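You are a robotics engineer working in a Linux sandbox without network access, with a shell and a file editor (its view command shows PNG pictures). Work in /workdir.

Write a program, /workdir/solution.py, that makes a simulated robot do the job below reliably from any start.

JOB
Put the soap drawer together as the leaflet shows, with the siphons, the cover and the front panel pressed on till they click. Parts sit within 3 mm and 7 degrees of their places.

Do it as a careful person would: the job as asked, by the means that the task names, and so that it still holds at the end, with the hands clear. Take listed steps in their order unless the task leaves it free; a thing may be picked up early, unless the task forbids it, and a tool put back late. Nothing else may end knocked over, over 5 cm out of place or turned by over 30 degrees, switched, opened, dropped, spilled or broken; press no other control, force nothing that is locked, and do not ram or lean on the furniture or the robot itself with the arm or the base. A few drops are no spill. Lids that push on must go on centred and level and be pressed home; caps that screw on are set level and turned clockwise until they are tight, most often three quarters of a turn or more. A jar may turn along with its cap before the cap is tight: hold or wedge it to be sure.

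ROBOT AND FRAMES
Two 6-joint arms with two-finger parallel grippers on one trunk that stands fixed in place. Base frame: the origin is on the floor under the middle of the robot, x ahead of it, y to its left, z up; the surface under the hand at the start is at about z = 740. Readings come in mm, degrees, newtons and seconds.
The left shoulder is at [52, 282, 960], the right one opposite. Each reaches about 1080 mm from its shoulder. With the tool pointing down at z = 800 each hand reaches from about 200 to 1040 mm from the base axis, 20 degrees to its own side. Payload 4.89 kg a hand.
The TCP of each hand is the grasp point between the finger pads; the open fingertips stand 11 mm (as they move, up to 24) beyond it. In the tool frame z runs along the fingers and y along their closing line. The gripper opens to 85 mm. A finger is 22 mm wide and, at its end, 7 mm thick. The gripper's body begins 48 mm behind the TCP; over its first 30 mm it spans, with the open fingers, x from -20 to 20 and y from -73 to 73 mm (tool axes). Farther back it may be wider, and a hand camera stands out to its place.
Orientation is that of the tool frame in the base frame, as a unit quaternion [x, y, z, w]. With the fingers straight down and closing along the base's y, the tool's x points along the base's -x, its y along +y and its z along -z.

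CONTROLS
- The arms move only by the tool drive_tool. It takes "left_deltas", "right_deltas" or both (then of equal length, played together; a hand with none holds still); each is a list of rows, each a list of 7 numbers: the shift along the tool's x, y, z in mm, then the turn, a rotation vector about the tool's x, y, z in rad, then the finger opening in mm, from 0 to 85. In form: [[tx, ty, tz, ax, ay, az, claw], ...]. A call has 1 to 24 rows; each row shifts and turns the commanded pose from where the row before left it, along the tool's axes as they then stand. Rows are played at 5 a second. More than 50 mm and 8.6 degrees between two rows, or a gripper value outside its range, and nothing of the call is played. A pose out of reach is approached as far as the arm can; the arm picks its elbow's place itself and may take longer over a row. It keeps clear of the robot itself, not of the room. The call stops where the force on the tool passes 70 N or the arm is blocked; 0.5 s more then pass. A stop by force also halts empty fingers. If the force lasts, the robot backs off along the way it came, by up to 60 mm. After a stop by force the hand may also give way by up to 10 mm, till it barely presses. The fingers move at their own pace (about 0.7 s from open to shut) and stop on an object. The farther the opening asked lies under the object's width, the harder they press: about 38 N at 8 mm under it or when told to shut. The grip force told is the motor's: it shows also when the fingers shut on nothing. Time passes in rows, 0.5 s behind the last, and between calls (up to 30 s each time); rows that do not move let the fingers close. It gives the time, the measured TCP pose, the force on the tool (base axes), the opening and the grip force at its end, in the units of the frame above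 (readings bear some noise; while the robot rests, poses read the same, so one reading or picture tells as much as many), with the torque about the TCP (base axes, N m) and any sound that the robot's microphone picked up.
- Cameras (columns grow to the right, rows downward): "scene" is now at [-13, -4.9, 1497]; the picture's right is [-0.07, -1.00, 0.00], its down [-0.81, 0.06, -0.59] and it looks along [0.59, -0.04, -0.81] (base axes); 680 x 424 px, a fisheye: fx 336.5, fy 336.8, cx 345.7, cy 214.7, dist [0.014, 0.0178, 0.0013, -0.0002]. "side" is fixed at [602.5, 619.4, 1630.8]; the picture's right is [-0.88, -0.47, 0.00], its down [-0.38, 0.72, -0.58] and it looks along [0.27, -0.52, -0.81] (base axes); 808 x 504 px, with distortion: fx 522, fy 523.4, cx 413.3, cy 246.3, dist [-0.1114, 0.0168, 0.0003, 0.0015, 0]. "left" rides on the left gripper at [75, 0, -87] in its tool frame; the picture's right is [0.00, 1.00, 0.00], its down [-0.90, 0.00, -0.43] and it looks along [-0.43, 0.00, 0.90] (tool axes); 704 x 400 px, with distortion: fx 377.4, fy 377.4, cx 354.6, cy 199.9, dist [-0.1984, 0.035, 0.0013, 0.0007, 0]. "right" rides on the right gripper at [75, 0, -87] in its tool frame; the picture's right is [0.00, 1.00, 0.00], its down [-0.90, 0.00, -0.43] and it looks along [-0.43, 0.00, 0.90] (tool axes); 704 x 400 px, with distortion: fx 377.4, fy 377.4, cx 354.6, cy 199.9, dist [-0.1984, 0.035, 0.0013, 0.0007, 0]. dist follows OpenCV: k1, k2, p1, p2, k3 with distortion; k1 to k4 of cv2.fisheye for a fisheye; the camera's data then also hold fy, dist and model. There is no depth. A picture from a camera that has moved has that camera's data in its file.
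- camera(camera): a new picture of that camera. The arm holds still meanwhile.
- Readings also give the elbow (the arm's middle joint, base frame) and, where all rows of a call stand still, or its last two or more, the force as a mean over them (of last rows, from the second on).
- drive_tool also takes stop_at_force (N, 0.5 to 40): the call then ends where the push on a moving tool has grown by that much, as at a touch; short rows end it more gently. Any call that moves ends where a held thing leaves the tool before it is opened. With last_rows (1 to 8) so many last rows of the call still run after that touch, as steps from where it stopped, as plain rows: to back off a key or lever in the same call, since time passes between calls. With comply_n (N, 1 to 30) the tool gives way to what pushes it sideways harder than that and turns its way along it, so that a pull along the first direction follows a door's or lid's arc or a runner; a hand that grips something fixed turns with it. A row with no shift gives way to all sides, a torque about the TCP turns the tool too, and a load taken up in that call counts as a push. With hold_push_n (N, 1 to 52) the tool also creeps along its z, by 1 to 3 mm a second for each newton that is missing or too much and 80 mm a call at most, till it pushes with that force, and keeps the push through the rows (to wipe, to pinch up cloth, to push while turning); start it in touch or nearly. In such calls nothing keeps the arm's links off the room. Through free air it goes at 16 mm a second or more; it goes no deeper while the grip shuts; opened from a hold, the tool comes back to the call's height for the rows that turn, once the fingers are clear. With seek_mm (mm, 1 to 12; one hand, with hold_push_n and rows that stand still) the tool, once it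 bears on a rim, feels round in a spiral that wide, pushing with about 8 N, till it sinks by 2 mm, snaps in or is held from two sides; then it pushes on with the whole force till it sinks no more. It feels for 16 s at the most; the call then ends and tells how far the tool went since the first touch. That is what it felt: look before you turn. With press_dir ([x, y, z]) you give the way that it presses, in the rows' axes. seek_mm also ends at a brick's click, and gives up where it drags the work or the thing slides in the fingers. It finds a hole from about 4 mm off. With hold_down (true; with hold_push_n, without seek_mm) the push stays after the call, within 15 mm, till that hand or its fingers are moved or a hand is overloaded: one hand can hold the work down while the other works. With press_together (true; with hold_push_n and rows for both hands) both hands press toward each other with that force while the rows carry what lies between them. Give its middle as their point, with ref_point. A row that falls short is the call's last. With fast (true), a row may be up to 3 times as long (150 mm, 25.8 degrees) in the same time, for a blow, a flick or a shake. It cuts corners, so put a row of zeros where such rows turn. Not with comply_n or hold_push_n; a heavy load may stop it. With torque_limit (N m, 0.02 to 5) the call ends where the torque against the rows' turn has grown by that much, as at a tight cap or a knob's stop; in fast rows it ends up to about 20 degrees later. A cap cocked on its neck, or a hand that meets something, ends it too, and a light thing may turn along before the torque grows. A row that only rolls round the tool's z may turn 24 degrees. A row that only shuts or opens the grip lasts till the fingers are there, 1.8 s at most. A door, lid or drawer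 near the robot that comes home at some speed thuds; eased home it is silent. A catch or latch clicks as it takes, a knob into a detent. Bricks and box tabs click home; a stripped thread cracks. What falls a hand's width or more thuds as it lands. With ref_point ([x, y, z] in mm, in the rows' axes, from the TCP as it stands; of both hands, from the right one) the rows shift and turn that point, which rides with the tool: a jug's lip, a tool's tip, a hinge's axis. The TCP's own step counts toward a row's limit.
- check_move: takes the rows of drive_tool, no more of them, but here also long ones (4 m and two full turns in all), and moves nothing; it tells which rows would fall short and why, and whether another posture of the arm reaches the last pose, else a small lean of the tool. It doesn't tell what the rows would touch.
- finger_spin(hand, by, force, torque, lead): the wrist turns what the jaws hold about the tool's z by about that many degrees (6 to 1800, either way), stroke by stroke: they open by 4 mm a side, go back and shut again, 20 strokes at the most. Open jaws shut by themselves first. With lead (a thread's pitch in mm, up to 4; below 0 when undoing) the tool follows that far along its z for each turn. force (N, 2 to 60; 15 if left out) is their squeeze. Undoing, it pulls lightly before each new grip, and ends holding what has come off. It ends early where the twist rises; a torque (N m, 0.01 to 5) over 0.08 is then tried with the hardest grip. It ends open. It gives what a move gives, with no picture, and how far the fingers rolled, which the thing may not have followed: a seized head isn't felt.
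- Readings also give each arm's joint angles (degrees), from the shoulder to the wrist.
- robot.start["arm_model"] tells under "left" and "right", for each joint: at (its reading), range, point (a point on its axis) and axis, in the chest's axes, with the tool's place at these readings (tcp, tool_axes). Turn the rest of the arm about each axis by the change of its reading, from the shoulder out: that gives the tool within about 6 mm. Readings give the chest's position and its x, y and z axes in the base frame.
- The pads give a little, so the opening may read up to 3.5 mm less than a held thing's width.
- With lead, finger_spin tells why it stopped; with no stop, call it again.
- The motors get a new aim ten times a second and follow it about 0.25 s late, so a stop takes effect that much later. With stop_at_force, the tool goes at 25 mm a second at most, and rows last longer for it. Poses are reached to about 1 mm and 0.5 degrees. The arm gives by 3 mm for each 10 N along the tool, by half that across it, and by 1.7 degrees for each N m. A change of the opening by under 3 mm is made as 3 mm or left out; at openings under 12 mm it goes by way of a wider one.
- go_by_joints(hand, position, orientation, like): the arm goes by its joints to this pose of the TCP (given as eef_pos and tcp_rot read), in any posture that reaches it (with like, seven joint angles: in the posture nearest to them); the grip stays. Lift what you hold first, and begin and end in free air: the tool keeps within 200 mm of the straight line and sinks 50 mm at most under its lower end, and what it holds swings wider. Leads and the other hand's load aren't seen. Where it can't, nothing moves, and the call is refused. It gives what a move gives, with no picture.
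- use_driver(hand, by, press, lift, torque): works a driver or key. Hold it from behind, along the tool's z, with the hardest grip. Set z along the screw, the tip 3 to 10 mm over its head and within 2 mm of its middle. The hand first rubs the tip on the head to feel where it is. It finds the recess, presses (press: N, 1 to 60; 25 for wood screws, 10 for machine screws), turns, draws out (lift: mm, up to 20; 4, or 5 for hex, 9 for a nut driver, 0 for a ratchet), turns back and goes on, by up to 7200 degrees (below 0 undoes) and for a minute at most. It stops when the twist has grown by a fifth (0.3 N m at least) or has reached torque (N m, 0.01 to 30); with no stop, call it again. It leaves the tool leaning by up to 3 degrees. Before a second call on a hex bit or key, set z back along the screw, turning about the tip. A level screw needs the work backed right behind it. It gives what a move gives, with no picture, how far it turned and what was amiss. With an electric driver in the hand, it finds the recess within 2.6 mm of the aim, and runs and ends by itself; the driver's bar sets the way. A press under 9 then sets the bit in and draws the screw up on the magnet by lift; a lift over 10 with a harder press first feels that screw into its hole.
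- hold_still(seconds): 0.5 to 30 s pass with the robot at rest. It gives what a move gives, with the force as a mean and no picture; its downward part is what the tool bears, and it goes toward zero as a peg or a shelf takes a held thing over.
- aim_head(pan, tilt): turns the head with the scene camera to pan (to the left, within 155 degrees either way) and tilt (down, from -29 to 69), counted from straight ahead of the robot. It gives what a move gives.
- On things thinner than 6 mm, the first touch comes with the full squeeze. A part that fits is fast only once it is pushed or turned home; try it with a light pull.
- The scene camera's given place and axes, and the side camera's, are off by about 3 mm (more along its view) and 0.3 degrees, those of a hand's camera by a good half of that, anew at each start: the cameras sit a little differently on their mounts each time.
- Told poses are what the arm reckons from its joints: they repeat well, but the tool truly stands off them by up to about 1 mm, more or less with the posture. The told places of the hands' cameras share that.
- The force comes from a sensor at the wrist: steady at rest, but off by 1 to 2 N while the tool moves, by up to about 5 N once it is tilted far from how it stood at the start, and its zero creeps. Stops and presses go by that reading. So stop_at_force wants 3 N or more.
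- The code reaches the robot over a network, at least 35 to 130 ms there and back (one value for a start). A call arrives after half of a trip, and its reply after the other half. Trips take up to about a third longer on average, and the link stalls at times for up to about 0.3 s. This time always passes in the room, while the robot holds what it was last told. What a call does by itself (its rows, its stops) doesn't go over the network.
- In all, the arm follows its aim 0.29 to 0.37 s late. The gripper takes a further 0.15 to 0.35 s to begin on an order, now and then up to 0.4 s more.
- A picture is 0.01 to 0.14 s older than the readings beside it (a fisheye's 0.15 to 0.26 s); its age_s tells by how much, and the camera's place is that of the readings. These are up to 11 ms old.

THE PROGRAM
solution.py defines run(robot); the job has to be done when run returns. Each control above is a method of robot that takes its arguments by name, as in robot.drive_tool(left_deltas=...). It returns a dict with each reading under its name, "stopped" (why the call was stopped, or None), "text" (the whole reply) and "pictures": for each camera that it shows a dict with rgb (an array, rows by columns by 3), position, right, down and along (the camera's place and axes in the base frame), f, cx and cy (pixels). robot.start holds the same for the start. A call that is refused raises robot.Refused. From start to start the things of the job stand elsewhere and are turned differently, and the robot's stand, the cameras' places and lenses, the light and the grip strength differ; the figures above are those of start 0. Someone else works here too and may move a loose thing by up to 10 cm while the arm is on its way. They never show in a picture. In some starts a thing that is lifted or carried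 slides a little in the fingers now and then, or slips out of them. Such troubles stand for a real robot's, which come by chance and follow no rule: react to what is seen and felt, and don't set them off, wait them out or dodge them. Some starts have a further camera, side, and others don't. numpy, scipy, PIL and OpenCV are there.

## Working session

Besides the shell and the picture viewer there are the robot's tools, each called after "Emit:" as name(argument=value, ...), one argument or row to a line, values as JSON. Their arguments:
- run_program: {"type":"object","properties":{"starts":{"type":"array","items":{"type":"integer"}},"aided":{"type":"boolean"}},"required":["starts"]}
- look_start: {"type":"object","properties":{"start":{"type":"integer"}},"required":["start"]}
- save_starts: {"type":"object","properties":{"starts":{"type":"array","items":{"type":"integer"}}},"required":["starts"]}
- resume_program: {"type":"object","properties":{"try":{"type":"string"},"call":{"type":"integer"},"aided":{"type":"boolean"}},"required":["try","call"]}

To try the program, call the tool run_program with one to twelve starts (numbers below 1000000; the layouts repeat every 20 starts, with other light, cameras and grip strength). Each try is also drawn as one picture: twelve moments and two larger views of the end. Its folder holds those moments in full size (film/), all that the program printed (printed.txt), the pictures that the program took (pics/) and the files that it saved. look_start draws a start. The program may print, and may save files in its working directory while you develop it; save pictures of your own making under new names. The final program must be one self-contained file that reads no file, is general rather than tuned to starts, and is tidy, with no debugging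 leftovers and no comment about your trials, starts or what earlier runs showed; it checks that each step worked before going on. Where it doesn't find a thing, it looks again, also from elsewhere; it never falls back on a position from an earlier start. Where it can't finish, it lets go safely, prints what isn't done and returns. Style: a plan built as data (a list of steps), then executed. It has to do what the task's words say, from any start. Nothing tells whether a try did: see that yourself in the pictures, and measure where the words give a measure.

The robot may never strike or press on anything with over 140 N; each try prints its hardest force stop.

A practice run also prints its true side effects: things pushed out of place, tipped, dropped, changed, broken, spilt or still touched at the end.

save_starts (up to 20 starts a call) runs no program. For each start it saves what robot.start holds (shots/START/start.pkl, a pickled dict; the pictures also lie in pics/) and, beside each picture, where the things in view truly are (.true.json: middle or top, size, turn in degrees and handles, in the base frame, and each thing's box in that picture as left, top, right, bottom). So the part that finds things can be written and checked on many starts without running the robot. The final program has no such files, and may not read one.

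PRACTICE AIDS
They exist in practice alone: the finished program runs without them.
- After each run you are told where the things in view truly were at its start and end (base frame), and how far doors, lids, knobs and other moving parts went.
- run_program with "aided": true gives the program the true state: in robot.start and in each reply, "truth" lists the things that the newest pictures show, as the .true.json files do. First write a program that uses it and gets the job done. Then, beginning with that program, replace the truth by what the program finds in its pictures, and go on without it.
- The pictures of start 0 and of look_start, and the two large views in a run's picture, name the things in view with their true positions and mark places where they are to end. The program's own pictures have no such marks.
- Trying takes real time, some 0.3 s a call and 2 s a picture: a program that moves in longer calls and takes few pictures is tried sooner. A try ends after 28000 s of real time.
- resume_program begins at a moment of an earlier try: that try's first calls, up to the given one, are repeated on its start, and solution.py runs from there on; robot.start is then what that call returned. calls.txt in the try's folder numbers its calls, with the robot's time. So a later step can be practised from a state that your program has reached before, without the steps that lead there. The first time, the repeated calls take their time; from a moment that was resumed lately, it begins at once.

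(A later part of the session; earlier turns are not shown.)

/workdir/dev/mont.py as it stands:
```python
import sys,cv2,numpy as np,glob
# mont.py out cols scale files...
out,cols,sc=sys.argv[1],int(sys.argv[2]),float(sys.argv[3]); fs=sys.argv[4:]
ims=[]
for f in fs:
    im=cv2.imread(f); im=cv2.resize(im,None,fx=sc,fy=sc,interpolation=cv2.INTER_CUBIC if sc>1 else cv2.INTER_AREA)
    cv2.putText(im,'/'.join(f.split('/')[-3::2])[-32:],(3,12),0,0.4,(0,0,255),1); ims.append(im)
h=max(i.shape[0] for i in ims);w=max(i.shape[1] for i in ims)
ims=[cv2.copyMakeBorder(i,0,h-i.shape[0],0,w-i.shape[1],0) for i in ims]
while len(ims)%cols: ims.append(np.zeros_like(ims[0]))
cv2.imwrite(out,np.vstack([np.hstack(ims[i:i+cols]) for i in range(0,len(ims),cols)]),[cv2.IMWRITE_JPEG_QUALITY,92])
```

Emit:
run_program(
  starts=[30,31,32,33,34,35,36,37,38,39],
  aided=true,
)

```text
start 30: the program ran to its end; ended at 13 s after 15 calls; force stops 0; side effects: none; picture: runs/005_start30/film.png
truly, at the start (base frame, mm): soap drawer middle [836.0, 58.0, 767.0], turned -146.0 degrees; liquid flap middle [931.0, 295.0, 771.0], turned -85.0 degrees; softener siphon middle [845.0, 239.0, 755.0], turned 72.0 degrees; bleach siphon middle [760.0, 332.0, 754.0], turned 112.0 degrees; siphon cover middle [870.0, -133.0, 751.0], turned 79.0 degrees; drawer front panel middle [755.0, -202.0, 752.0], turned 16.0 degrees; slotted block middle [931.0, 295.0, 749.0], turned -85.0 degrees
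truly, at the end (base frame, mm): soap drawer middle [836.0, 58.0, 767.0], turned -146.0 degrees; liquid flap middle [931.0, 295.0, 771.0], turned -85.0 degrees; softener siphon middle [845.0, 239.0, 755.0], turned 72.0 degrees; bleach siphon middle [760.0, 332.0, 754.0], turned 112.0 degrees; siphon cover middle [870.0, -133.0, 751.0], turned 79.0 degrees; drawer front panel middle [755.0, -202.0, 752.0], turned 16.0 degrees
left go [ 648.8  190.  1121.3] err [-0.3 -0.4  0.2] [ 0.34 -0.13 -0.03] [8.7, 23.2, 0.0, 63.0, 76.5, 88.8, 8.5] [-0.6 -0.4 -0.5]
right go [ 648.8 -190.  1121.3] err [-0.6  0.4  0.6] [ 0.11 -0.13 -0.01] [8.5, 23.2, 0.0, 62.9, 76.3, 88.5, 8.4] [ 0.7 -0.1  0.7]
[]
[{'name': 'soap drawer', 'centre': [836.0, 58.0, 767.0], 'size': [228.0, 112.0, 55.0], 'yaw': -146.0, 'tilt': 0, 'foot_top_z': [740.0, 795.0]}, {'name': 'liquid flap', 'centre': [931.0, 295.0, 771.0], 'size': [12.0, 50.0, 50.0], 'yaw': -85.0, 'tilt': 0, 'foot_top_z': [746.0, 796.0]}, {'name': 'softener siphon', 'centre': [845.0, 239.0, 755.0], 'size': [32.0, 32.0, 46.0], 'yaw': 72.0, 'tilt': 78, 'foot_top_z': [734.0, 775.0]}, {'name': 'bleach siphon', 'centre': [760.0, 332.0, 754.0], 'size': [32.0, 32.0, 46.0], 'yaw': 112.0, 'tilt': 75, 'foot_top_z': [733.0, 776.0]}, {'name': 'siphon cover', 'centre': [870.0, -133.0, 751.0], 'size': [121.0, 57.0, 23.0], 'yaw': 79.0, 'tilt': 0, 'foot_top_z': [740.0, 763.0]}, {'name': 'drawer front panel', 'centre': [755.0, -202.0, 752.0], 'size': [24.0, 150.0, 72.0], 'yaw': 16.0, 'tilt': 90, 'foot_top_z': [740.0, 763.0]}]
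left go [ 541.4  337.  1113. ] err [-0.4  0.  -0.6] [-0.26  0.32  0.09] [-6.2, -2.8, 0.0, 97.1, 94.0, 89.8, -41.1] [ 1.  -0.3  0.1]
right go [ 541.4 -337.  1113. ] err [ 0.1 -0.3  0.3] [0.22 0.07 0.02] [-6.3, -2.9, 0.0, 97.1, 94.2, 89.8, -41.3] [0.4 0.  0.2]
[{'name': 'soap drawer', 'centre': [836.0, 58.0, 767.0], 'size': [228.0, 112.0, 55.0], 'yaw': -146.0, 'tilt': 0, 'foot_top_z': [740.0, 795.0]}, {'name': 'liquid flap', 'centre': [931.0, 295.0, 771.0], 'size': [12.0, 50.0, 50.0], 'yaw': -85.0, 'tilt': 0, 'foot_top_z': [746.0, 796.0]}, {'name': 'softener siphon', 'centre': [845.0, 239.0, 755.0], 'size': [32.0, 32.0, 46.0], 'yaw': 72.0, 'tilt': 78, 'foot_top_z': [734.0, 775.0]}, {'name': 'bleach siphon', 'centre': [760.0, 332.0, 754.0], 'size': [32.0, 32.0, 46.0], 'yaw': 112.0, 'tilt': 75, 'foot_top_z': [733.0, 776.0]}, {'name': 'siphon cover', 'centre': [870.0, -133.0, 751.0], 'size': [121.0, 57.0, 23.0], 'yaw': 79.0, 'tilt': 0, 'foot_top_z': [740.0, 763.0]}, {'name': 'drawer front panel', 'centre': [755.0, -202.0, 752.0], 'size': [24.0, 150.0, 72.0], 'yaw': 16.0, 'tilt': 90, 'foot_top_z': [740.0, 763.0]}]

start 31: the program ran to its end; ended at 12 s after 15 calls; force stops 0; side effects: none; picture: runs/005_start31/film.png
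truly, at the start (base frame, mm): soap drawer middle [808.0, -59.0, 767.0], turned -107.0 degrees; liquid flap middle [830.0, 175.0, 771.0], turned -96.0 degrees; softener siphon middle [651.0, 44.0, 755.0], turned -54.0 degrees; bleach siphon middle [732.0, 276.0, 763.0], turned -88.0 degrees; siphon cover middle [977.0, -350.0, 751.0], turned -81.0 degrees; drawer front panel middle [752.0, -367.0, 776.0], turned 168.0 degrees; slotted block middle [830.0, 175.0, 749.0], turned -96.0 degrees
truly, at the end (base frame, mm): soap drawer middle [808.0, -59.0, 767.0], turned -107.0 degrees; liquid flap middle [830.0, 175.0, 771.0], turned -96.0 degrees; softener siphon middle [651.0, 44.0, 755.0], turned -54.0 degrees; bleach siphon middle [732.0, 276.0, 763.0], turned -88.0 degrees; siphon cover middle [977.0, -350.0, 751.0], turned -81.0 degrees; drawer front panel middle [752.0, -367.0, 776.0], turned 168.0 degrees
left go [ 648.8  190.  1121.3] err [-0.3 -0.3  0.1] [-0.1  -0.24  0.12] [8.5, 23.1, 0.0, 63.2, 76.6, 88.4, 8.5] [-0.2  0.   0. ]
right go [ 648.8 -190.  1121.3] err [-0.6  0.  -0.5] [-0.1  -0.13  0.12] [8.6, 23.2, 0.0, 63.1, 76.5, 88.7, 8.4] [-0.9  0.3  0.3]
[]
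[{'name': 'soap drawer', 'centre': [808.0, -59.0, 767.0], 'size': [228.0, 112.0, 55.0], 'yaw': -107.0, 'tilt': 0, 'foot_top_z': [740.0, 795.0]}, {'name': 'liquid flap', 'centre': [830.0, 175.0, 771.0], 'size': [12.0, 50.0, 50.0], 'yaw': -96.0, 'tilt': 0, 'foot_top_z': [746.0, 796.0]}, {'name': 'softener siphon', 'centre': [651.0, 44.0, 755.0], 'size': [32.0, 32.0, 46.0], 'yaw': -54.0, 'tilt': 78, 'foot_top_z': [734.0, 775.0]}, {'name': 'bleach siphon', 'centre': [732.0, 276.0, 763.0], 'size': [32.0, 32.0, 46.0], 'yaw': -88.0, 'tilt': 0, 'foot_top_z': [740.0, 786.0]}, {'name': 'siphon cover', 'centre': [977.0, -350.0, 751.0], 'size': [121.0, 57.0, 23.0], 'yaw': -81.0, 'tilt': 0, 'foot_top_z': [740.0, 763.0]}, {'name': 'drawer front panel', 'centre': [752.0, -367.0, 776.0], 'size': [24.0, 150.0, 72.0], 'yaw': 168.0, 'tilt': 0, 'foot_top_z': [740.0, 812.0]}, {'name': 'slotted block', 'centre': [830.0, 175.0, 749.0], 'size': [60.0, 70.0, 18.0], 'yaw': -96.0, 'tilt': 0, 'foot_top_z': [740.0, 758.0]}]
left go [ 541.4  337.  1113. ] err [0.7 0.2 0.2] [ 0.03  0.11 -0.02] [-6.1, -2.7, 0.0, 97.0, 94.2, 90.0, -41.1] [ 0.8  0.  -0.5]
right go [ 541.4 -337.  1113. ] err [-0.4  0.1  0.3] [-0.07 -0.14 -0.09] [-6.1, -3.0, 0.0, 97.3, 94.5, 90.1, -41.0] [-0.1 -0.2 -0.5]
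[{'name': 'soap drawer', 'centre': [808.0, -59.0, 767.0], 'size': [228.0, 112.0, 55.0], 'yaw': -107.0, 'tilt': 0, 'foot_top_z': [740.0, 795.0]}, {'name': 'liquid flap', 'centre': [830.0, 175.0, 771.0], 'size': [12.0, 50.0, 50.0], 'yaw': -96.0, 'tilt': 0, 'foot_top_z': [746.0, 796.0]}, {'name': 'softener siphon', 'centre': [651.0, 44.0, 755.0], 'size': [32.0, 32.0, 46.0], 'yaw': -54.0, 'tilt': 78, 'foot_top_z': [734.0, 775.0]}, {'name': 'bleach siphon', 'centre': [732.0, 276.0, 763.0], 'size': [32.0, 32.0, 46.0], 'yaw': -88.0, 'tilt': 0, 'foot_top_z': [740.0, 786.0]}, {'name': 'siphon cover', 'centre': [977.0, -350.0, 751.0], 'size': [121.0, 57.0, 23.0], 'yaw': -81.0, 'tilt': 0, 'foot_top_z': [740.0, 763.0]}, {'name': 'drawer front panel', 'centre': [752.0, -367.0, 776.0], 'size': [24.0, 150.0, 72.0], 'yaw': 168.0, 'tilt': 0, 'foot_top_z': [740.0, 812.0]}]

start 32: the program ran to its end; ended at 12 s after 15 calls; force stops 0; side effects: none; picture: runs/005_start32/film.png
truly, at the start (base frame, mm): soap drawer middle [644.0, 10.0, 767.0], turned -27.0 degrees; liquid flap middle [756.0, 197.0, 771.0], turned -88.0 degrees; softener siphon middle [662.0, 174.0, 755.0], turned -64.0 degrees; bleach siphon middle [643.0, 389.0, 754.0], turned 10.0 degrees; siphon cover middle [676.0, -287.0, 751.0], turned -94.0 degrees; drawer front panel middle [604.0, -198.0, 776.0], turned 174.0 degrees; slotted block middle [756.0, 197.0, 749.0], turned -88.0 degrees
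truly, at the end (base frame, mm): soap drawer middle [644.0, 10.0, 767.0], turned -27.0 degrees; liquid flap middle [756.0, 197.0, 771.0], turned -88.0 degrees; softener siphon middle [662.0, 174.0, 755.0], turned -64.0 degrees; bleach siphon middle [643.0, 389.0, 754.0], turned 10.0 degrees; siphon cover middle [676.0, -287.0, 751.0], turned -94.0 degrees; drawer front panel middle [604.0, -198.0, 776.0], turned 174.0 degrees; slotted block middle [756.0, 197.0, 749.0], turned -88.0 degrees
0.2] [ 0.   -0.24  0.  ] [8.5, 23.1, 0.0, 63.1, 76.6, 88.6, 8.4] [-0.3 -0.5 -0.7]
right go [ 648.8 -190.  1121.3] err [-0.4  0.1 -0.3] [ 0.11 -0.13 -0.01] [8.5, 23.2, 0.0, 63.1, 76.5, 88.5, 8.4] [ 0.1 -0.3 -0.1]
[]
[{'name': 'soap drawer', 'centre': [644.0, 10.0, 767.0], 'size': [228.0, 112.0, 55.0], 'yaw': -27.0, 'tilt': 0, 'foot_top_z': [740.0, 795.0]}, {'name': 'liquid flap', 'centre': [756.0, 197.0, 771.0], 'size': [12.0, 50.0, 50.0], 'yaw': -88.0, 'tilt': 0, 'foot_top_z': [746.0, 796.0]}, {'name': 'softener siphon', 'centre': [662.0, 174.0, 755.0], 'size': [32.0, 32.0, 46.0], 'yaw': -64.0, 'tilt': 78, 'foot_top_z': [734.0, 775.0]}, {'name': 'bleach siphon', 'centre': [643.0, 389.0, 754.0], 'size': [32.0, 32.0, 46.0], 'yaw': 10.0, 'tilt': 75, 'foot_top_z': [733.0, 776.0]}, {'name': 'siphon cover', 'centre': [676.0, -287.0, 751.0], 'size': [121.0, 57.0, 23.0], 'yaw': -94.0, 'tilt': 0, 'foot_top_z': [740.0, 763.0]}, {'name': 'drawer front panel', 'centre': [604.0, -198.0, 776.0], 'size': [24.0, 150.0, 72.0], 'yaw': 174.0, 'tilt': 0, 'foot_top_z': [740.0, 812.0]}, {'name': 'slotted block', 'centre': [756.0, 197.0, 749.0], 'size': [60.0, 70.0, 18.0], 'yaw': -88.0, 'tilt': 0, 'foot_top_z': [740.0, 758.0]}]
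left go [ 541.4  337.  1113. ] err [-0.1  0.1  0.4] [ 0.1   0.33 -0.06] [-6.1, -2.7, 0.0, 96.9, 93.9, 90.1, -41.2] [-0.2 -0.1  0.5]
right go [ 541.4 -337.  1113. ] err [-0.  -0.1  0.6] [-0.25  0.04 -0.09] [-6.0, -2.8, 0.0, 97.0, 94.2, 90.3, -40.9] [ 0.  -0.2  0.1]
[{'name': 'soap drawer', 'centre': [644.0, 10.0, 767.0], 'size': [228.0, 112.0, 55.0], 'yaw': -27.0, 'tilt': 0, 'foot_top_z': [740.0, 795.0]}, {'name': 'liquid flap', 'centre': [756.0, 197.0, 771.0], 'size': [12.0, 50.0, 50.0], 'yaw': -88.0, 'tilt': 0, 'foot_top_z': [746.0, 796.0]}, {'name': 'softener siphon', 'centre': [662.0, 174.0, 755.0], 'size': [32.0, 32.0, 46.0], 'yaw': -64.0, 'tilt': 78, 'foot_top_z': [734.0, 775.0]}, {'name': 'bleach siphon', 'centre': [643.0, 389.0, 754.0], 'size': [32.0, 32.0, 46.0], 'yaw': 10.0, 'tilt': 75, 'foot_top_z': [733.0, 776.0]}, {'name': 'siphon cover', 'centre': [676.0, -287.0, 751.0], 'size': [121.0, 57.0, 23.0], 'yaw': -94.0, 'tilt': 0, 'foot_top_z': [740.0, 763.0]}, {'name': 'drawer front panel', 'centre': [604.0, -198.0, 776.0], 'size': [24.0, 150.0, 72.0], 'yaw': 174.0, 'tilt': 0, 'foot_top_z': [740.0, 812.0]}, {'name': 'slotted block', 'centre': [756.0, 197.0, 749.0], 'size': [60.0, 70.0, 18.0], 'yaw': -88.0, 'tilt': 0, 'foot_top_z': [740.0, 758.0]}]

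start 33: the program ran to its end; ended at 13 s after 15 calls; force stops 0; side effects: none; picture: runs/005_start33/film.png
truly, at the start (base frame, mm): soap drawer middle [755.0, 92.0, 767.0], turned -161.0 degrees; liquid flap middle [876.0, 283.0, 771.0], turned -107.0 degrees; softener siphon middle [762.0, 239.0, 755.0], turned -42.0 degrees; bleach siphon middle [604.0, 331.0, 754.0], turned -133.0 degrees; siphon cover middle [764.0, -316.0, 751.0], turned 137.0 degrees; drawer front panel middle [605.0, -138.0, 776.0], turned 168.0 degrees
truly, at the end (base frame, mm): soap drawer middle [755.0, 92.0, 767.0], turned -161.0 degrees; liquid flap middle [876.0, 283.0, 771.0], turned -107.0 degrees; softener siphon middle [762.0, 239.0, 755.0], turned -42.0 degrees; bleach siphon middle [604.0, 331.0, 754.0], turned -133.0 degrees; siphon cover middle [764.0, -316.0, 751.0], turned 137.0 degrees; drawer front panel middle [605.0, -138.0, 776.0], turned 168.0 degrees
left go [ 648.8  190.  1121.3] err [-0.4  0.2 -0.5] [0.01 0.21 0.11] [8.5, 23.4, 0.0, 62.8, 76.1, 88.5, 8.5] [0.9 0.1 0.1]
right go [ 648.8 -190.  1121.3] err [ 0.  -0.2 -0.2] [ 0.   -0.13  0.  ] [8.5, 23.3, 0.0, 62.8, 76.3, 88.6, 8.4] [ 0.7 -0.2 -0.9]
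[]
[{'name': 'soap drawer', 'centre': [755.0, 92.0, 767.0], 'size': [228.0, 112.0, 55.0], 'yaw': -161.0, 'tilt': 0, 'foot_top_z': [740.0, 795.0]}, {'name': 'liquid flap', 'centre': [876.0, 283.0, 771.0], 'size': [12.0, 50.0, 50.0], 'yaw': -107.0, 'tilt': 0, 'foot_top_z': [746.0, 796.0]}, {'name': 'softener siphon', 'centre': [762.0, 239.0, 755.0], 'size': [32.0, 32.0, 46.0], 'yaw': -42.0, 'tilt': 78, 'foot_top_z': [734.0, 775.0]}, {'name': 'bleach siphon', 'centre': [604.0, 331.0, 754.0], 'size': [32.0, 32.0, 46.0], 'yaw': -133.0, 'tilt': 75, 'foot_top_z': [733.0, 776.0]}, {'name': 'siphon cover', 'centre': [764.0, -316.0, 751.0], 'size': [121.0, 57.0, 23.0], 'yaw': 137.0, 'tilt': 0, 'foot_top_z': [740.0, 763.0]}, {'name': 'drawer front panel', 'centre': [605.0, -138.0, 776.0], 'size': [24.0, 150.0, 72.0], 'yaw': 168.0, 'tilt': 0, 'foot_top_z': [740.0, 812.0]}, {'name': 'slotted block', 'centre': [876.0, 283.0, 749.0], 'size': [60.0, 70.0, 18.0], 'yaw': -107.0, 'tilt': 0, 'foot_top_z': [740.0, 758.0]}]
left go [ 541.4  337.  1113. ] err [-0.   0.5  0.4] [-0.1  -0.33 -0.17] [-6.3, -3.0, 0.0, 97.3, 94.5, 89.9, -41.5] [ 0.7 -0.1 -0.4]
right go [ 541.4 -337.  1113. ] err [-0.2  0.6  0.3] [ 0.29 -0.15 -0.09] [-6.2, -3.0, 0.0, 97.3, 94.5, 89.7, -41.1] [ 0.8 -0.3 -0.5]
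[{'name': 'soap drawer', 'centre': [755.0, 92.0, 767.0], 'size': [228.0, 112.0, 55.0], 'yaw': -161.0, 'tilt': 0, 'foot_top_z': [740.0, 795.0]}, {'name': 'liquid flap', 'centre': [876.0, 283.0, 771.0], 'size': [12.0, 50.0, 50.0], 'yaw': -107.0, 'tilt': 0, 'foot_top_z': [746.0, 796.0]}, {'name': 'softener siphon', 'centre': [762.0, 239.0, 755.0], 'size': [32.0, 32.0, 46.0], 'yaw': -42.0, 'tilt': 78, 'foot_top_z': [734.0, 775.0]}, {'name': 'bleach siphon', 'centre': [604.0, 331.0, 754.0], 'size': [32.0, 32.0, 46.0], 'yaw': -133.0, 'tilt': 75, 'foot_top_z': [733.0, 776.0]}, {'name': 'siphon cover', 'centre': [764.0, -316.0, 751.0], 'size': [121.0, 57.0, 23.0], 'yaw': 137.0, 'tilt': 0, 'foot_top_z': [740.0, 763.0]}, {'name': 'drawer front panel', 'centre': [605.0, -138.0, 776.0], 'size': [24.0, 150.0, 72.0], 'yaw': 168.0, 'tilt': 0, 'foot_top_z': [740.0, 812.0]}]

start 34: the program ran to its end; ended at 13 s after 15 calls; force stops 0; side effects: none; picture: runs/005_start34/film.png
truly, at the start (base frame, mm): soap drawer middle [742.0, 25.0, 767.0], turned 13.0 degrees; liquid flap middle [798.0, 185.0, 771.0], turned -118.0 degrees; softener siphon middle [625.0, 179.0, 755.0], turned 159.0 degrees; bleach siphon middle [849.0, 335.0, 754.0], turned -154.0 degrees; siphon cover middle [761.0, -207.0, 751.0], turned -102.0 degrees; drawer front panel middle [637.0, -188.0, 752.0], turned 16.0 degrees; slotted block middle [798.0, 185.0, 749.0], turned -118.0 degrees
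truly, at the end (base frame, mm): soap drawer middle [742.0, 25.0, 767.0], turned 13.0 degrees; liquid flap middle [798.0, 185.0, 771.0], turned -118.0 degrees; softener siphon middle [625.0, 179.0, 755.0], turned 159.0 degrees; bleach siphon middle [849.0, 335.0, 754.0], turned -154.0 degrees; siphon cover middle [761.0, -207.0, 751.0], turned -102.0 degrees; drawer front panel middle [637.0, -188.0, 752.0], turned 16.0 degrees
left go [ 648.8  190.  1121.3] err [-0.5 -0.1 -0.4] [-0.12  0.1  -0.1 ] [8.5, 23.3, 0.0, 62.9, 76.2, 88.5, 8.3] [-0.9 -0.6 -0.7]
right go [ 648.8 -190.  1121.3] err [ 0.3 -0.6 -0.2] [ 0.   -0.02  0.  ] [8.4, 23.3, 0.0, 62.9, 76.3, 88.5, 8.3] [-0.5  0.1 -0.7]
[]
[{'name': 'soap drawer', 'centre': [742.0, 25.0, 767.0], 'size': [228.0, 112.0, 55.0], 'yaw': 13.0, 'tilt': 0, 'foot_top_z': [740.0, 795.0]}, {'name': 'liquid flap', 'centre': [798.0, 185.0, 771.0], 'size': [12.0, 50.0, 50.0], 'yaw': -118.0, 'tilt': 0, 'foot_top_z': [746.0, 796.0]}, {'name': 'softener siphon', 'centre': [625.0, 179.0, 755.0], 'size': [32.0, 32.0, 46.0], 'yaw': 159.0, 'tilt': 78, 'foot_top_z': [734.0, 775.0]}, {'name': 'bleach siphon', 'centre': [849.0, 335.0, 754.0], 'size': [32.0, 32.0, 46.0], 'yaw': -154.0, 'tilt': 75, 'foot_top_z': [733.0, 776.0]}, {'name': 'siphon cover', 'centre': [761.0, -207.0, 751.0], 'size': [121.0, 57.0, 23.0], 'yaw': -102.0, 'tilt': 0, 'foot_top_z': [740.0, 763.0]}, {'name': 'drawer front panel', 'centre': [637.0, -188.0, 752.0], 'size': [24.0, 150.0, 72.0], 'yaw': 16.0, 'tilt': 90, 'foot_top_z': [740.0, 763.0]}, {'name': 'slotted block', 'centre': [798.0, 185.0, 749.0], 'size': [60.0, 70.0, 18.0], 'yaw': -118.0, 'tilt': 0, 'foot_top_z': [740.0, 758.0]}]
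left go [ 541.4  337.  1113. ] err [-0.  -0.4  0. ] [ 0.12 -0.4   0.31] [-6.0, -3.0, 0.0, 97.4, 94.7, 90.1, -40.8] [ 0.2 -0.4  0. ]
right go [ 541.4 -337.  1113. ] err [-0.3  0.1  0.4] [ 0.11  0.03 -0.2 ] [-6.2, -2.9, 0.0, 97.1, 94.3, 89.9, -41.0] [-0.3  0.2 -0.3]
[{'name': 'soap drawer', 'centre': [742.0, 25.0, 767.0], 'size': [228.0, 112.0, 55.0], 'yaw': 13.0, 'tilt': 0, 'foot_top_z': [740.0, 795.0]}, {'name': 'liquid flap', 'centre': [798.0, 185.0, 771.0], 'size': [12.0, 50.0, 50.0], 'yaw': -118.0, 'tilt': 0, 'foot_top_z': [746.0, 796.0]}, {'name': 'softener siphon', 'centre': [625.0, 179.0, 755.0], 'size': [32.0, 32.0, 46.0], 'yaw': 159.0, 'tilt': 78, 'foot_top_z': [734.0, 775.0]}, {'name': 'bleach siphon', 'centre': [849.0, 335.0, 754.0], 'size': [32.0, 32.0, 46.0], 'yaw': -154.0, 'tilt': 75, 'foot_top_z': [733.0, 776.0]}, {'name': 'siphon cover', 'centre': [761.0, -207.0, 751.0], 'size': [121.0, 57.0, 23.0], 'yaw': -102.0, 'tilt': 0, 'foot_top_z': [740.0, 763.0]}, {'name': 'drawer front panel', 'centre': [637.0, -188.0, 752.0], 'size': [24.0, 150.0, 72.0], 'yaw': 16.0, 'tilt': 90, 'foot_top_z': [740.0, 763.0]}]

start 35: the program ran to its end; ended at 12 s after 15 calls; force stops 0; side effects: none; picture: runs/005_start35/film.png
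truly, at the start (base frame, mm): soap drawer middle [761.0, -133.0, 767.0], turned 15.0 degrees; liquid flap middle [895.0, 64.0, 771.0], turned -58.0 degrees; softener siphon middle [653.0, 109.0, 755.0], turned 177.0 degrees; bleach siphon middle [621.0, 265.0, 763.0], turned -63.0 degrees; siphon cover middle [985.0, -332.0, 751.0], turned -32.0 degrees; drawer front panel middle [705.0, -311.0, 776.0], turned 176.0 degrees; slotted block middle [895.0, 64.0, 749.0], turned -58.0 degrees
truly, at the end (base frame, mm): soap drawer middle [761.0, -133.0, 767.0], turned 15.0 degrees; liquid flap middle [895.0, 64.0, 771.0], turned -58.0 degrees; softener siphon middle [653.0, 109.0, 755.0], turned 177.0 degrees; bleach siphon middle [621.0, 265.0, 763.0], turned -63.0 degrees; siphon cover middle [985.0, -332.0, 751.0], turned -32.0 degrees; drawer front panel middle [705.0, -311.0, 776.0], turned 176.0 degrees
left go [ 648.8  190.  1121.3] err [ 0.1  0.3 -0.6] [-0.11 -0.02  0.01] [8.4, 23.3, 0.0, 63.0, 76.3, 88.4, 8.3] [-0.4  0.5  0.4]
right go [ 648.8 -190.  1121.3] err [-0.6  0.4 -0.3] [-0.23 -0.02  0.02] [8.6, 23.3, 0.0, 62.9, 76.3, 88.7, 8.5] [ 1.3 -0.5  0.1]
[]
[{'name': 'soap drawer', 'centre': [761.0, -133.0, 767.0], 'size': [228.0, 112.0, 55.0], 'yaw': 15.0, 'tilt': 0, 'foot_top_z': [740.0, 795.0]}, {'name': 'liquid flap', 'centre': [895.0, 64.0, 771.0], 'size': [12.0, 50.0, 50.0], 'yaw': -58.0, 'tilt': 0, 'foot_top_z': [746.0, 796.0]}, {'name': 'softener siphon', 'centre': [653.0, 109.0, 755.0], 'size': [32.0, 32.0, 46.0], 'yaw': 177.0, 'tilt': 78, 'foot_top_z': [734.0, 775.0]}, {'name': 'bleach siphon', 'centre': [621.0, 265.0, 763.0], 'size': [32.0, 32.0, 46.0], 'yaw': -63.0, 'tilt': 0, 'foot_top_z': [740.0, 786.0]}, {'name': 'siphon cover', 'centre':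 [985.0, -332.0, 751.0], 'size': [121.0, 57.0, 23.0], 'yaw': -32.0, 'tilt': 0, 'foot_top_z': [740.0, 763.0]}, {'name': 'drawer front panel', 'centre': [705.0, -311.0, 776.0], 'size': [24.0, 150.0, 72.0], 'yaw': 176.0, 'tilt': 0, 'foot_top_z': [740.0, 812.0]}]
left go [ 541.4  337.  1113. ] err [-0.1  0.2 -0.1] [-0.18  0.18  0.09] [-6.2, -2.8, 0.0, 97.0, 94.1, 89.8, -41.2] [-0.4 -0.5  0.3]
right go [ 541.4 -337.  1113. ] err [ 0.2  0.3 -0.1] [ 0.18 -0.18  0.02] [-6.1, -2.9, 0.0, 97.3, 94.6, 89.9, -41.1] [ 1.  -0.3 -0.6]
[{'name': 'soap drawer', 'centre': [761.0, -133.0, 767.0], 'size': [228.0, 112.0, 55.0], 'yaw': 15.0, 'tilt': 0, 'foot_top_z': [740.0, 795.0]}, {'name': 'liquid flap', 'centre': [895.0, 64.0, 771.0], 'size': [12.0, 50.0, 50.0], 'yaw': -58.0, 'tilt': 0, 'foot_top_z': [746.0, 796.0]}, {'name': 'softener siphon', 'centre': [653.0, 109.0, 755.0], 'size': [32.0, 32.0, 46.0], 'yaw': 177.0, 'tilt': 78, 'foot_top_z': [734.0, 775.0]}, {'name': 'bleach siphon', 'centre': [621.0, 265.0, 763.0], 'size': [32.0, 32.0, 46.0], 'yaw': -63.0, 'tilt': 0, 'foot_top_z': [740.0, 786.0]}, {'name': 'siphon cover', 'centre': [985.0, -332.0, 751.0], 'size': [121.0, 57.0, 23.0], 'yaw': -32.0, 'tilt': 0, 'foot_top_z': [740.0, 763.0]}, {'name': 'drawer front panel', 'centre': [705.0, -311.0, 776.0], 'size': [24.0, 150.0, 72.0], 'yaw': 176.0, 'tilt': 0, 'foot_top_z': [740.0, 812.0]}]

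start 36: the program ran to its end; ended at 12 s after 15 calls; force stops 0; side effects: none; picture: runs/005_start36/film.png
truly, at the start (base frame, mm): soap drawer middle [709.0, -15.0, 767.0], turned 114.0 degrees; liquid flap middle [866.0, 144.0, 771.0], turned -96.0 degrees; softener siphon middle [640.0, 166.0, 763.0], turned -97.0 degrees; bleach siphon middle [824.0, 260.0, 763.0], turned -82.0 degrees; siphon cover middle [873.0, -280.0, 751.0], turned 10.0 degrees; drawer front panel middle [603.0, -231.0, 752.0], turned -56.0 degrees; slotted block middle [866.0, 144.0, 749.0], turned -96.0 degrees
truly, at the end (base frame, mm): soap drawer middle [709.0, -15.0, 767.0], turned 114.0 degrees; liquid flap middle [866.0, 144.0, 771.0], turned -96.0 degrees; softener siphon middle [640.0, 166.0, 763.0], turned -97.0 degrees; bleach siphon middle [824.0, 260.0, 763.0], turned -82.0 degrees; siphon cover middle [873.0, -280.0, 751.0], turned 10.0 degrees; drawer front panel middle [603.0, -231.0, 752.0], turned -56.0 degrees
left go [ 648.8  190.  1121.3] err [-0.4 -0.4 -0.5] [ 0.   -0.02  0.  ] [8.6, 23.3, 0.0, 63.0, 76.3, 88.5, 8.4] [0.1 0.4 0.3]
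right go [ 648.8 -190.  1121.3] err [-0.2  1.3 -0.5] [-0.23 -0.13  0.02] [8.7, 23.3, 0.0, 62.9, 76.4, 88.7, 8.6] [ 0.2 -0.1 -0.3]
[]
[{'name': 'soap drawer', 'centre': [709.0, -15.0, 767.0], 'size': [228.0, 112.0, 55.0], 'yaw': 114.0, 'tilt': 0, 'foot_top_z': [740.0, 795.0]}, {'name': 'liquid flap', 'centre': [866.0, 144.0, 771.0], 'size': [12.0, 50.0, 50.0], 'yaw': -96.0, 'tilt': 0, 'foot_top_z': [746.0, 796.0]}, {'name': 'softener siphon', 'centre': [640.0, 166.0, 763.0], 'size': [32.0, 32.0, 46.0], 'yaw': -97.0, 'tilt': 0, 'foot_top_z': [740.0, 786.0]}, {'name': 'bleach siphon', 'centre': [824.0, 260.0, 763.0], 'size': [32.0, 32.0, 46.0], 'yaw': -82.0, 'tilt': 0, 'foot_top_z': [740.0, 786.0]}, {'name': 'siphon cover', 'centre': [873.0, -280.0, 751.0], 'size': [121.0, 57.0, 23.0], 'yaw': 10.0, 'tilt': 0, 'foot_top_z': [740.0, 763.0]}, {'name': 'drawer front panel', 'centre': [603.0, -231.0, 752.0], 'size': [24.0, 150.0, 72.0], 'yaw': -56.0, 'tilt': 90, 'foot_top_z': [740.0, 763.0]}, {'name': 'slotted block', 'centre': [866.0, 144.0, 749.0], 'size': [60.0, 70.0, 18.0], 'yaw': -96.0, 'tilt': 0, 'foot_top_z': [740.0, 758.0]}]
left go [ 541.4  337.  1113. ] err [0.5 0.3 0.4] [-0.18 -0.18 -0.17] [-6.2, -2.9, 0.0, 97.2, 94.5, 89.9, -41.4] [-0.3 -0.2  0.2]
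right go [ 541.4 -337.  1113. ] err [-0.7 -1.   0.7] [-0.07 -0.14 -0.31] [-6.2, -3.0, 0.0, 97.3, 94.5, 90.0, -41.0] [ 0.2  0.3 -0.1]
[{'name': 'soap drawer', 'centre': [709.0, -15.0, 767.0], 'size': [228.0, 112.0, 55.0], 'yaw': 114.0, 'tilt': 0, 'foot_top_z': [740.0, 795.0]}, {'name': 'liquid flap', 'centre': [866.0, 144.0, 771.0], 'size': [12.0, 50.0, 50.0], 'yaw': -96.0, 'tilt': 0, 'foot_top_z': [746.0, 796.0]}, {'name': 'softener siphon', 'centre': [640.0, 166.0, 763.0], 'size': [32.0, 32.0, 46.0], 'yaw': -97.0, 'tilt': 0, 'foot_top_z': [740.0, 786.0]}, {'name': 'bleach siphon', 'centre': [824.0, 260.0, 763.0], 'size': [32.0, 32.0, 46.0], 'yaw': -82.0, 'tilt': 0, 'foot_top_z': [740.0, 786.0]}, {'name': 'siphon cover', 'centre': [873.0, -280.0, 751.0], 'size': [121.0, 57.0, 23.0], 'yaw': 10.0, 'tilt': 0, 'foot_top_z': [740.0, 763.0]}, {'name': 'drawer front panel', 'centre': [603.0, -231.0, 752.0], 'size': [24.0, 150.0, 72.0], 'yaw': -56.0, 'tilt': 90, 'foot_top_z': [740.0, 763.0]}]

start 37: the program ran to its end; ended at 13 s after 15 calls; force stops 0; side effects: none; picture: runs/005_start37/film.png
truly, at the start (base frame, mm): soap drawer middle [853.0, 94.0, 767.0], turned -93.0 degrees; liquid flap middle [903.0, 311.0, 771.0], turned -109.0 degrees; softener siphon middle [764.0, 300.0, 755.0], turned -154.0 degrees; bleach siphon middle [698.0, 447.0, 754.0], turned 37.0 degrees; siphon cover middle [835.0, -163.0, 751.0], turned -108.0 degrees; drawer front panel middle [697.0, -78.0, 752.0], turned -30.0 degrees; slotted block middle [903.0, 311.0, 749.0], turned -109.0 degrees
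truly, at the end (base frame, mm): soap drawer middle [853.0, 94.0, 767.0], turned -93.0 degrees; liquid flap middle [903.0, 311.0, 771.0], turned -109.0 degrees; softener siphon middle [764.0, 300.0, 755.0], turned -154.0 degrees; bleach siphon middle [698.0, 447.0, 754.0], turned 37.0 degrees; siphon cover middle [835.0, -163.0, 751.0], turned -108.0 degrees; drawer front panel middle [697.0, -78.0, 752.0], turned -30.0 degrees
left go [ 648.8  190.  1121.3] err [-0.3 -0.5 -0.4] [0.  0.1 0. ] [8.5, 23.3, 0.0, 62.8, 76.2, 88.5, 8.4] [-1.   0.6 -0.3]
right go [ 648.8 -190.  1121.3] err [ 0.3 -0.3 -0.9] [ 0.23  0.21 -0.02] [8.4, 23.4, 0.0, 62.8, 76.1, 88.3, 8.3] [-0.4  0.2 -0.2]
[]
[{'name': 'soap drawer', 'centre': [853.0, 94.0, 767.0], 'size': [228.0, 112.0, 55.0], 'yaw': -93.0, 'tilt': 0, 'foot_top_z': [740.0, 795.0]}, {'name': 'liquid flap', 'centre': [903.0, 311.0, 771.0], 'size': [12.0, 50.0, 50.0], 'yaw': -109.0, 'tilt': 0, 'foot_top_z': [746.0, 796.0]}, {'name': 'softener siphon', 'centre': [764.0, 300.0, 755.0], 'size': [32.0, 32.0, 46.0], 'yaw': -154.0, 'tilt': 78, 'foot_top_z': [734.0, 775.0]}, {'name': 'bleach siphon', 'centre': [698.0, 447.0, 754.0], 'size': [32.0, 32.0, 46.0], 'yaw': 37.0, 'tilt': 75, 'foot_top_z': [733.0, 776.0]}, {'name': 'siphon cover', 'centre': [835.0, -163.0, 751.0], 'size': [121.0, 57.0, 23.0], 'yaw': -108.0, 'tilt': 0, 'foot_top_z': [740.0, 763.0]}, {'name': 'drawer front panel', 'centre': [697.0, -78.0, 752.0], 'size': [24.0, 150.0, 72.0], 'yaw': -30.0, 'tilt': 90, 'foot_top_z': [740.0, 763.0]}]
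left go [ 541.4  337.  1113. ] err [0.2 0.8 0.2] [-0.14 -0.07  0.09] [-6.3, -2.9, 0.0, 97.2, 94.3, 89.8, -41.2] [-0.7 -0.8  0.2]
right go [ 541.4 -337.  1113. ] err [-0.4  0.3  0.8] [ 0.07 -0.22  0.17] [-6.1, -3.0, 0.0, 97.3, 94.5, 90.0, -41.3] [ 0.3 -0.2 -1. ]
[{'name': 'soap drawer', 'centre': [853.0, 94.0, 767.0], 'size': [228.0, 112.0, 55.0], 'yaw': -93.0, 'tilt': 0, 'foot_top_z': [740.0, 795.0]}, {'name': 'liquid flap', 'centre': [903.0, 311.0, 771.0], 'size': [12.0, 50.0, 50.0], 'yaw': -109.0, 'tilt': 0, 'foot_top_z': [746.0, 796.0]}, {'name': 'softener siphon', 'centre': [764.0, 300.0, 755.0], 'size': [32.0, 32.0, 46.0], 'yaw': -154.0, 'tilt': 78, 'foot_top_z': [734.0, 775.0]}, {'name': 'bleach siphon', 'centre': [698.0, 447.0, 754.0], 'size': [32.0, 32.0, 46.0], 'yaw': 37.0, 'tilt': 75, 'foot_top_z': [733.0, 776.0]}, {'name': 'siphon cover', 'centre': [835.0, -163.0, 751.0], 'size': [121.0, 57.0, 23.0], 'yaw': -108.0, 'tilt': 0, 'foot_top_z': [740.0, 763.0]}, {'name': 'drawer front panel', 'centre': [697.0, -78.0, 752.0], 'size': [24.0, 150.0, 72.0], 'yaw': -30.0, 'tilt': 90, 'foot_top_z': [740.0, 763.0]}]

start 38: the program ran to its end; ended at 12 s after 15 calls; force stops 0; side effects: none; picture: runs/005_start38/film.png
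truly, at the start (base frame, mm): soap drawer middle [717.0, 24.0, 767.0], turned -100.0 degrees; liquid flap middle [889.0, 255.0, 771.0], turned -113.0 degrees; softener siphon middle [764.0, 213.0, 763.0], turned -74.0 degrees; bleach siphon middle [639.0, 202.0, 763.0], turned -82.0 degrees; siphon cover middle [813.0, -277.0, 751.0], turned -72.0 degrees; drawer front panel middle [678.0, -251.0, 752.0], turned -16.0 degrees; slotted block middle [889.0, 255.0, 749.0], turned -113.0 degrees
truly, at the end (base frame, mm): soap drawer middle [717.0, 24.0, 767.0], turned -100.0 degrees; liquid flap middle [889.0, 255.0, 771.0], turned -113.0 degrees; softener siphon middle [764.0, 213.0, 763.0], turned -74.0 degrees; bleach siphon middle [639.0, 202.0, 763.0], turned -82.0 degrees; siphon cover middle [813.0, -277.0, 751.0], turned -72.0 degrees; drawer front panel middle [678.0, -251.0, 752.0], turned -16.0 degrees
left go [ 648.8  190.  1121.3] err [-0.3 -0.7  0.2] [ 0.11 -0.02 -0.01] [8.6, 23.3, 0.0, 62.9, 76.3, 88.6, 8.5] [ 0.1 -0.5  0.1]
right go [ 648.8 -190.  1121.3] err [ 0.4  0.2 -0.5] [0.  0.1 0. ] [8.5, 23.4, 0.0, 62.7, 76.1, 88.5, 8.3] [-0.5  0.5  0.6]
[]
[{'name': 'soap drawer', 'centre': [717.0, 24.0, 767.0], 'size': [228.0, 112.0, 55.0], 'yaw': -100.0, 'tilt': 0, 'foot_top_z': [740.0, 795.0]}, {'name': 'liquid flap', 'centre': [889.0, 255.0, 771.0], 'size': [12.0, 50.0, 50.0], 'yaw': -113.0, 'tilt': 0, 'foot_top_z': [746.0, 796.0]}, {'name': 'softener siphon', 'centre': [764.0, 213.0, 763.0], 'size': [32.0, 32.0, 46.0], 'yaw': -74.0, 'tilt': 0, 'foot_top_z': [740.0, 786.0]}, {'name': 'bleach siphon', 'centre': [639.0, 202.0, 763.0], 'size': [32.0, 32.0, 46.0], 'yaw': -82.0, 'tilt': 0, 'foot_top_z': [740.0, 786.0]}, {'name': 'siphon cover', 'centre':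 [813.0, -277.0, 751.0], 'size': [121.0, 57.0, 23.0], 'yaw': -72.0, 'tilt': 0, 'foot_top_z': [740.0, 763.0]}, {'name': 'drawer front panel', 'centre': [678.0, -251.0, 752.0], 'size': [24.0, 150.0, 72.0], 'yaw': -16.0, 'tilt': 90, 'foot_top_z': [740.0, 763.0]}, {'name': 'slotted block', 'centre': [889.0, 255.0, 749.0], 'size': [60.0, 70.0, 18.0], 'yaw': -113.0, 'tilt': 0, 'foot_top_z': [740.0, 758.0]}]
left go [ 541.4  337.  1113. ] err [ 0.2  0.  -0.4] [-0.25 -0.04 -0.02] [-6.3, -2.9, 0.0, 97.3, 94.4, 89.7, -41.3] [-0.4 -0.8  0.2]
right go [ 541.4 -337.  1113. ] err [-0.3 -0.3  0.5] [-0.15 -0.29  0.02] [-6.1, -3.0, 0.0, 97.3, 94.5, 90.1, -41.1] [0.9 0.1 0.1]
[{'name': 'soap drawer', 'centre': [717.0, 24.0, 767.0], 'size': [228.0, 112.0, 55.0], 'yaw': -100.0, 'tilt': 0, 'foot_top_z': [740.0, 795.0]}, {'name': 'liquid flap', 'centre': [889.0, 255.0, 771.0], 'size': [12.0, 50.0, 50.0], 'yaw': -113.0, 'tilt': 0, 'foot_top_z': [746.0, 796.0]}, {'name': 'softener siphon', 'centre': [764.0, 213.0, 763.0], 'size': [32.0, 32.0, 46.0], 'yaw': -74.0, 'tilt': 0, 'foot_top_z': [740.0, 786.0]}, {'name': 'bleach siphon', 'centre': [639.0, 202.0, 763.0], 'size': [32.0, 32.0, 46.0], 'yaw': -82.0, 'tilt': 0, 'foot_top_z': [740.0, 786.0]}, {'name': 'siphon cover', 'centre': [813.0, -277.0, 751.0], 'size': [121.0, 57.0, 23.0], 'yaw': -72.0, 'tilt': 0, 'foot_top_z': [740.0, 763.0]}, {'name': 'drawer front panel', 'centre': [678.0, -251.0, 752.0], 'size': [24.0, 150.0, 72.0], 'yaw': -16.0, 'tilt': 90, 'foot_top_z': [740.0, 763.0]}]

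start 39: the program ran to its end; ended at 13 s after 15 calls; force stops 0; side effects: none; picture: runs/005_start39/film.png
truly, at the start (base frame, mm): soap drawer middle [789.0, 152.0, 767.0], turned 96.0 degrees; liquid flap middle [807.0, 337.0, 771.0], turned -91.0 degrees; softener siphon middle [658.0, 273.0, 763.0], turned -112.0 degrees; bleach siphon middle [599.0, 449.0, 754.0], turned -46.0 degrees; siphon cover middle [768.0, -107.0, 751.0], turned 8.0 degrees; drawer front panel middle [578.0, 41.0, 752.0], turned 155.0 degrees; slotted block middle [807.0, 337.0, 749.0], turned -91.0 degrees
truly, at the end (base frame, mm): soap drawer middle [789.0, 152.0, 767.0], turned 96.0 degrees; liquid flap middle [807.0, 337.0, 771.0], turned -91.0 degrees; softener siphon middle [658.0, 273.0, 763.0], turned -112.0 degrees; bleach siphon middle [599.0, 449.0, 754.0], turned -46.0 degrees; siphon cover middle [768.0, -107.0, 751.0], turned 8.0 degrees; drawer front panel middle [578.0, 41.0, 752.0], turned 155.0 degrees
left go [ 648.8  190.  1121.3] err [-0.2  0.4  0. ] [ 0.23 -0.02 -0.02] [8.6, 23.4, 0.0, 62.7, 76.2, 88.7, 8.4] [ 0.1 -0.3 -0.1]
right go [ 648.8 -190.  1121.3] err [-0.7 -0.1  0.6] [ 0.11  0.1  -0.01] [8.5, 23.3, 0.0, 62.8, 76.1, 88.4, 8.3] [-0.5 -0.4  0.3]
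[]
[{'name': 'soap drawer', 'centre': [789.0, 152.0, 767.0], 'size': [228.0, 112.0, 55.0], 'yaw': 96.0, 'tilt': 0, 'foot_top_z': [740.0, 795.0]}, {'name': 'liquid flap', 'centre': [807.0, 337.0, 771.0], 'size': [12.0, 50.0, 50.0], 'yaw': -91.0, 'tilt': 0, 'foot_top_z': [746.0, 796.0]}, {'name': 'softener siphon', 'centre': [658.0, 273.0, 763.0], 'size': [32.0, 32.0, 46.0], 'yaw': -112.0, 'tilt': 0, 'foot_top_z': [740.0, 786.0]}, {'name': 'bleach siphon', 'centre': [599.0, 449.0, 754.0], 'size': [32.0, 32.0, 46.0], 'yaw': -46.0, 'tilt': 75, 'foot_top_z': [733.0, 776.0]}, {'name': 'siphon cover', 'centre': [768.0, -107.0, 751.0], 'size': [121.0, 57.0, 23.0], 'yaw': 8.0, 'tilt': 0, 'foot_top_z': [740.0, 763.0]}, {'name': 'drawer front panel', 'centre': [578.0, 41.0, 752.0], 'size': [24.0, 150.0, 72.0], 'yaw': 155.0, 'tilt': 90, 'foot_top_z': [740.0, 763.0]}, {'name': 'slotted block', 'centre': [807.0, 337.0, 749.0], 'size': [60.0, 70.0, 18.0], 'yaw': -91.0, 'tilt': 0, 'foot_top_z': [740.0, 758.0]}]
left go [ 541.4  337.  1113. ] err [ 0.3 -0.2  0.1] [-0.1  -0.33 -0.06] [-6.2, -3.0, 0.0, 97.4, 94.7, 89.9, -41.3] [0.6 0.  0. ]
right go [ 541.4 -337.  1113. ] err [ 0.1  0.4 -0.5] [ 0.17 -0.55  0.02] [-6.2, -3.1, 0.0, 97.6, 94.9, 89.8, -41.2] [-0.4 -0.2 -0.3]
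[{'name': 'soap drawer', 'centre': [789.0, 152.0, 767.0], 'size': [228.0, 112.0, 55.0], 'yaw': 96.0, 'tilt': 0, 'foot_top_z': [740.0, 795.0]}, {'name': 'liquid flap', 'centre': [807.0, 337.0, 771.0], 'size': [12.0, 50.0, 50.0], 'yaw': -91.0, 'tilt': 0, 'foot_top_z': [746.0, 796.0]}, {'name': 'softener siphon', 'centre': [658.0, 273.0, 763.0], 'size': [32.0, 32.0, 46.0], 'yaw': -112.0, 'tilt': 0, 'foot_top_z': [740.0, 786.0]}, {'name': 'bleach siphon', 'centre': [599.0, 449.0, 754.0], 'size': [32.0, 32.0, 46.0], 'yaw': -46.0, 'tilt': 75, 'foot_top_z': [733.0, 776.0]}, {'name': 'siphon cover', 'centre': [768.0, -107.0, 751.0], 'size': [121.0, 57.0, 23.0], 'yaw': 8.0, 'tilt': 0, 'foot_top_z': [740.0, 763.0]}, {'name': 'drawer front panel', 'centre': [578.0, 41.0, 752.0], 'size': [24.0, 150.0, 72.0], 'yaw': 155.0, 'tilt': 90, 'foot_top_z': [740.0, 763.0]}]
```

```bash
cd /workdir; ls runs; ls runs/*start20/pics/*.png; grep -ho "{'name': 'soap drawer leaflet[^}]*}" runs/*/printed.txt | cut -c30-120 | uniq
```

```text
002_start6
003_start6
004_start20
004_start21
004_start22
004_start23
004_start24
004_start25
004_start26
004_start27
004_start28
004_start29
005_start30
005_start31
005_start32
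005_start33
005_start34
005_start35
005_start36
005_start37
005_start38
005_start39
runs/004_start20/pics/000_left.png
runs/004_start20/pics/000_right.png
runs/004_start20/pics/000_scene.png
runs/004_start20/pics/000_side.png
runs/004_start20/pics/002_left.png
runs/004_start20/pics/006_right.png
runs/004_start20/pics/008_left.png
runs/004_start20/pics/009_right.png
runs/004_start20/pics/011_scene.png
runs/004_start20/pics/014_left.png
runs/004_start20/pics/015_right.png
runs/004_start20/pics/016_scene.png
', 'centre': [973.0, 136.0, 873.0], 'size': [420.0, 193.0, 265.0], 'yaw': -89.0, 'tilt': 0,
', 'centre': [945.0, 105.0, 873.0], 'size': [420.0, 193.0, 265.0], 'yaw': -95.0, 'tilt': 0,
```

```bash
cd /workdir; python3 dev/mont.py v/a.jpg 3 0.8 runs/004_start20/pics/{008_left,009_right,016_scene}.png runs/004_start22/pics/{014_left,015_right,009_right}.png runs/005_start32/pics/{008_left,009_right,016_scene}.png
```

```text
(no output)
```

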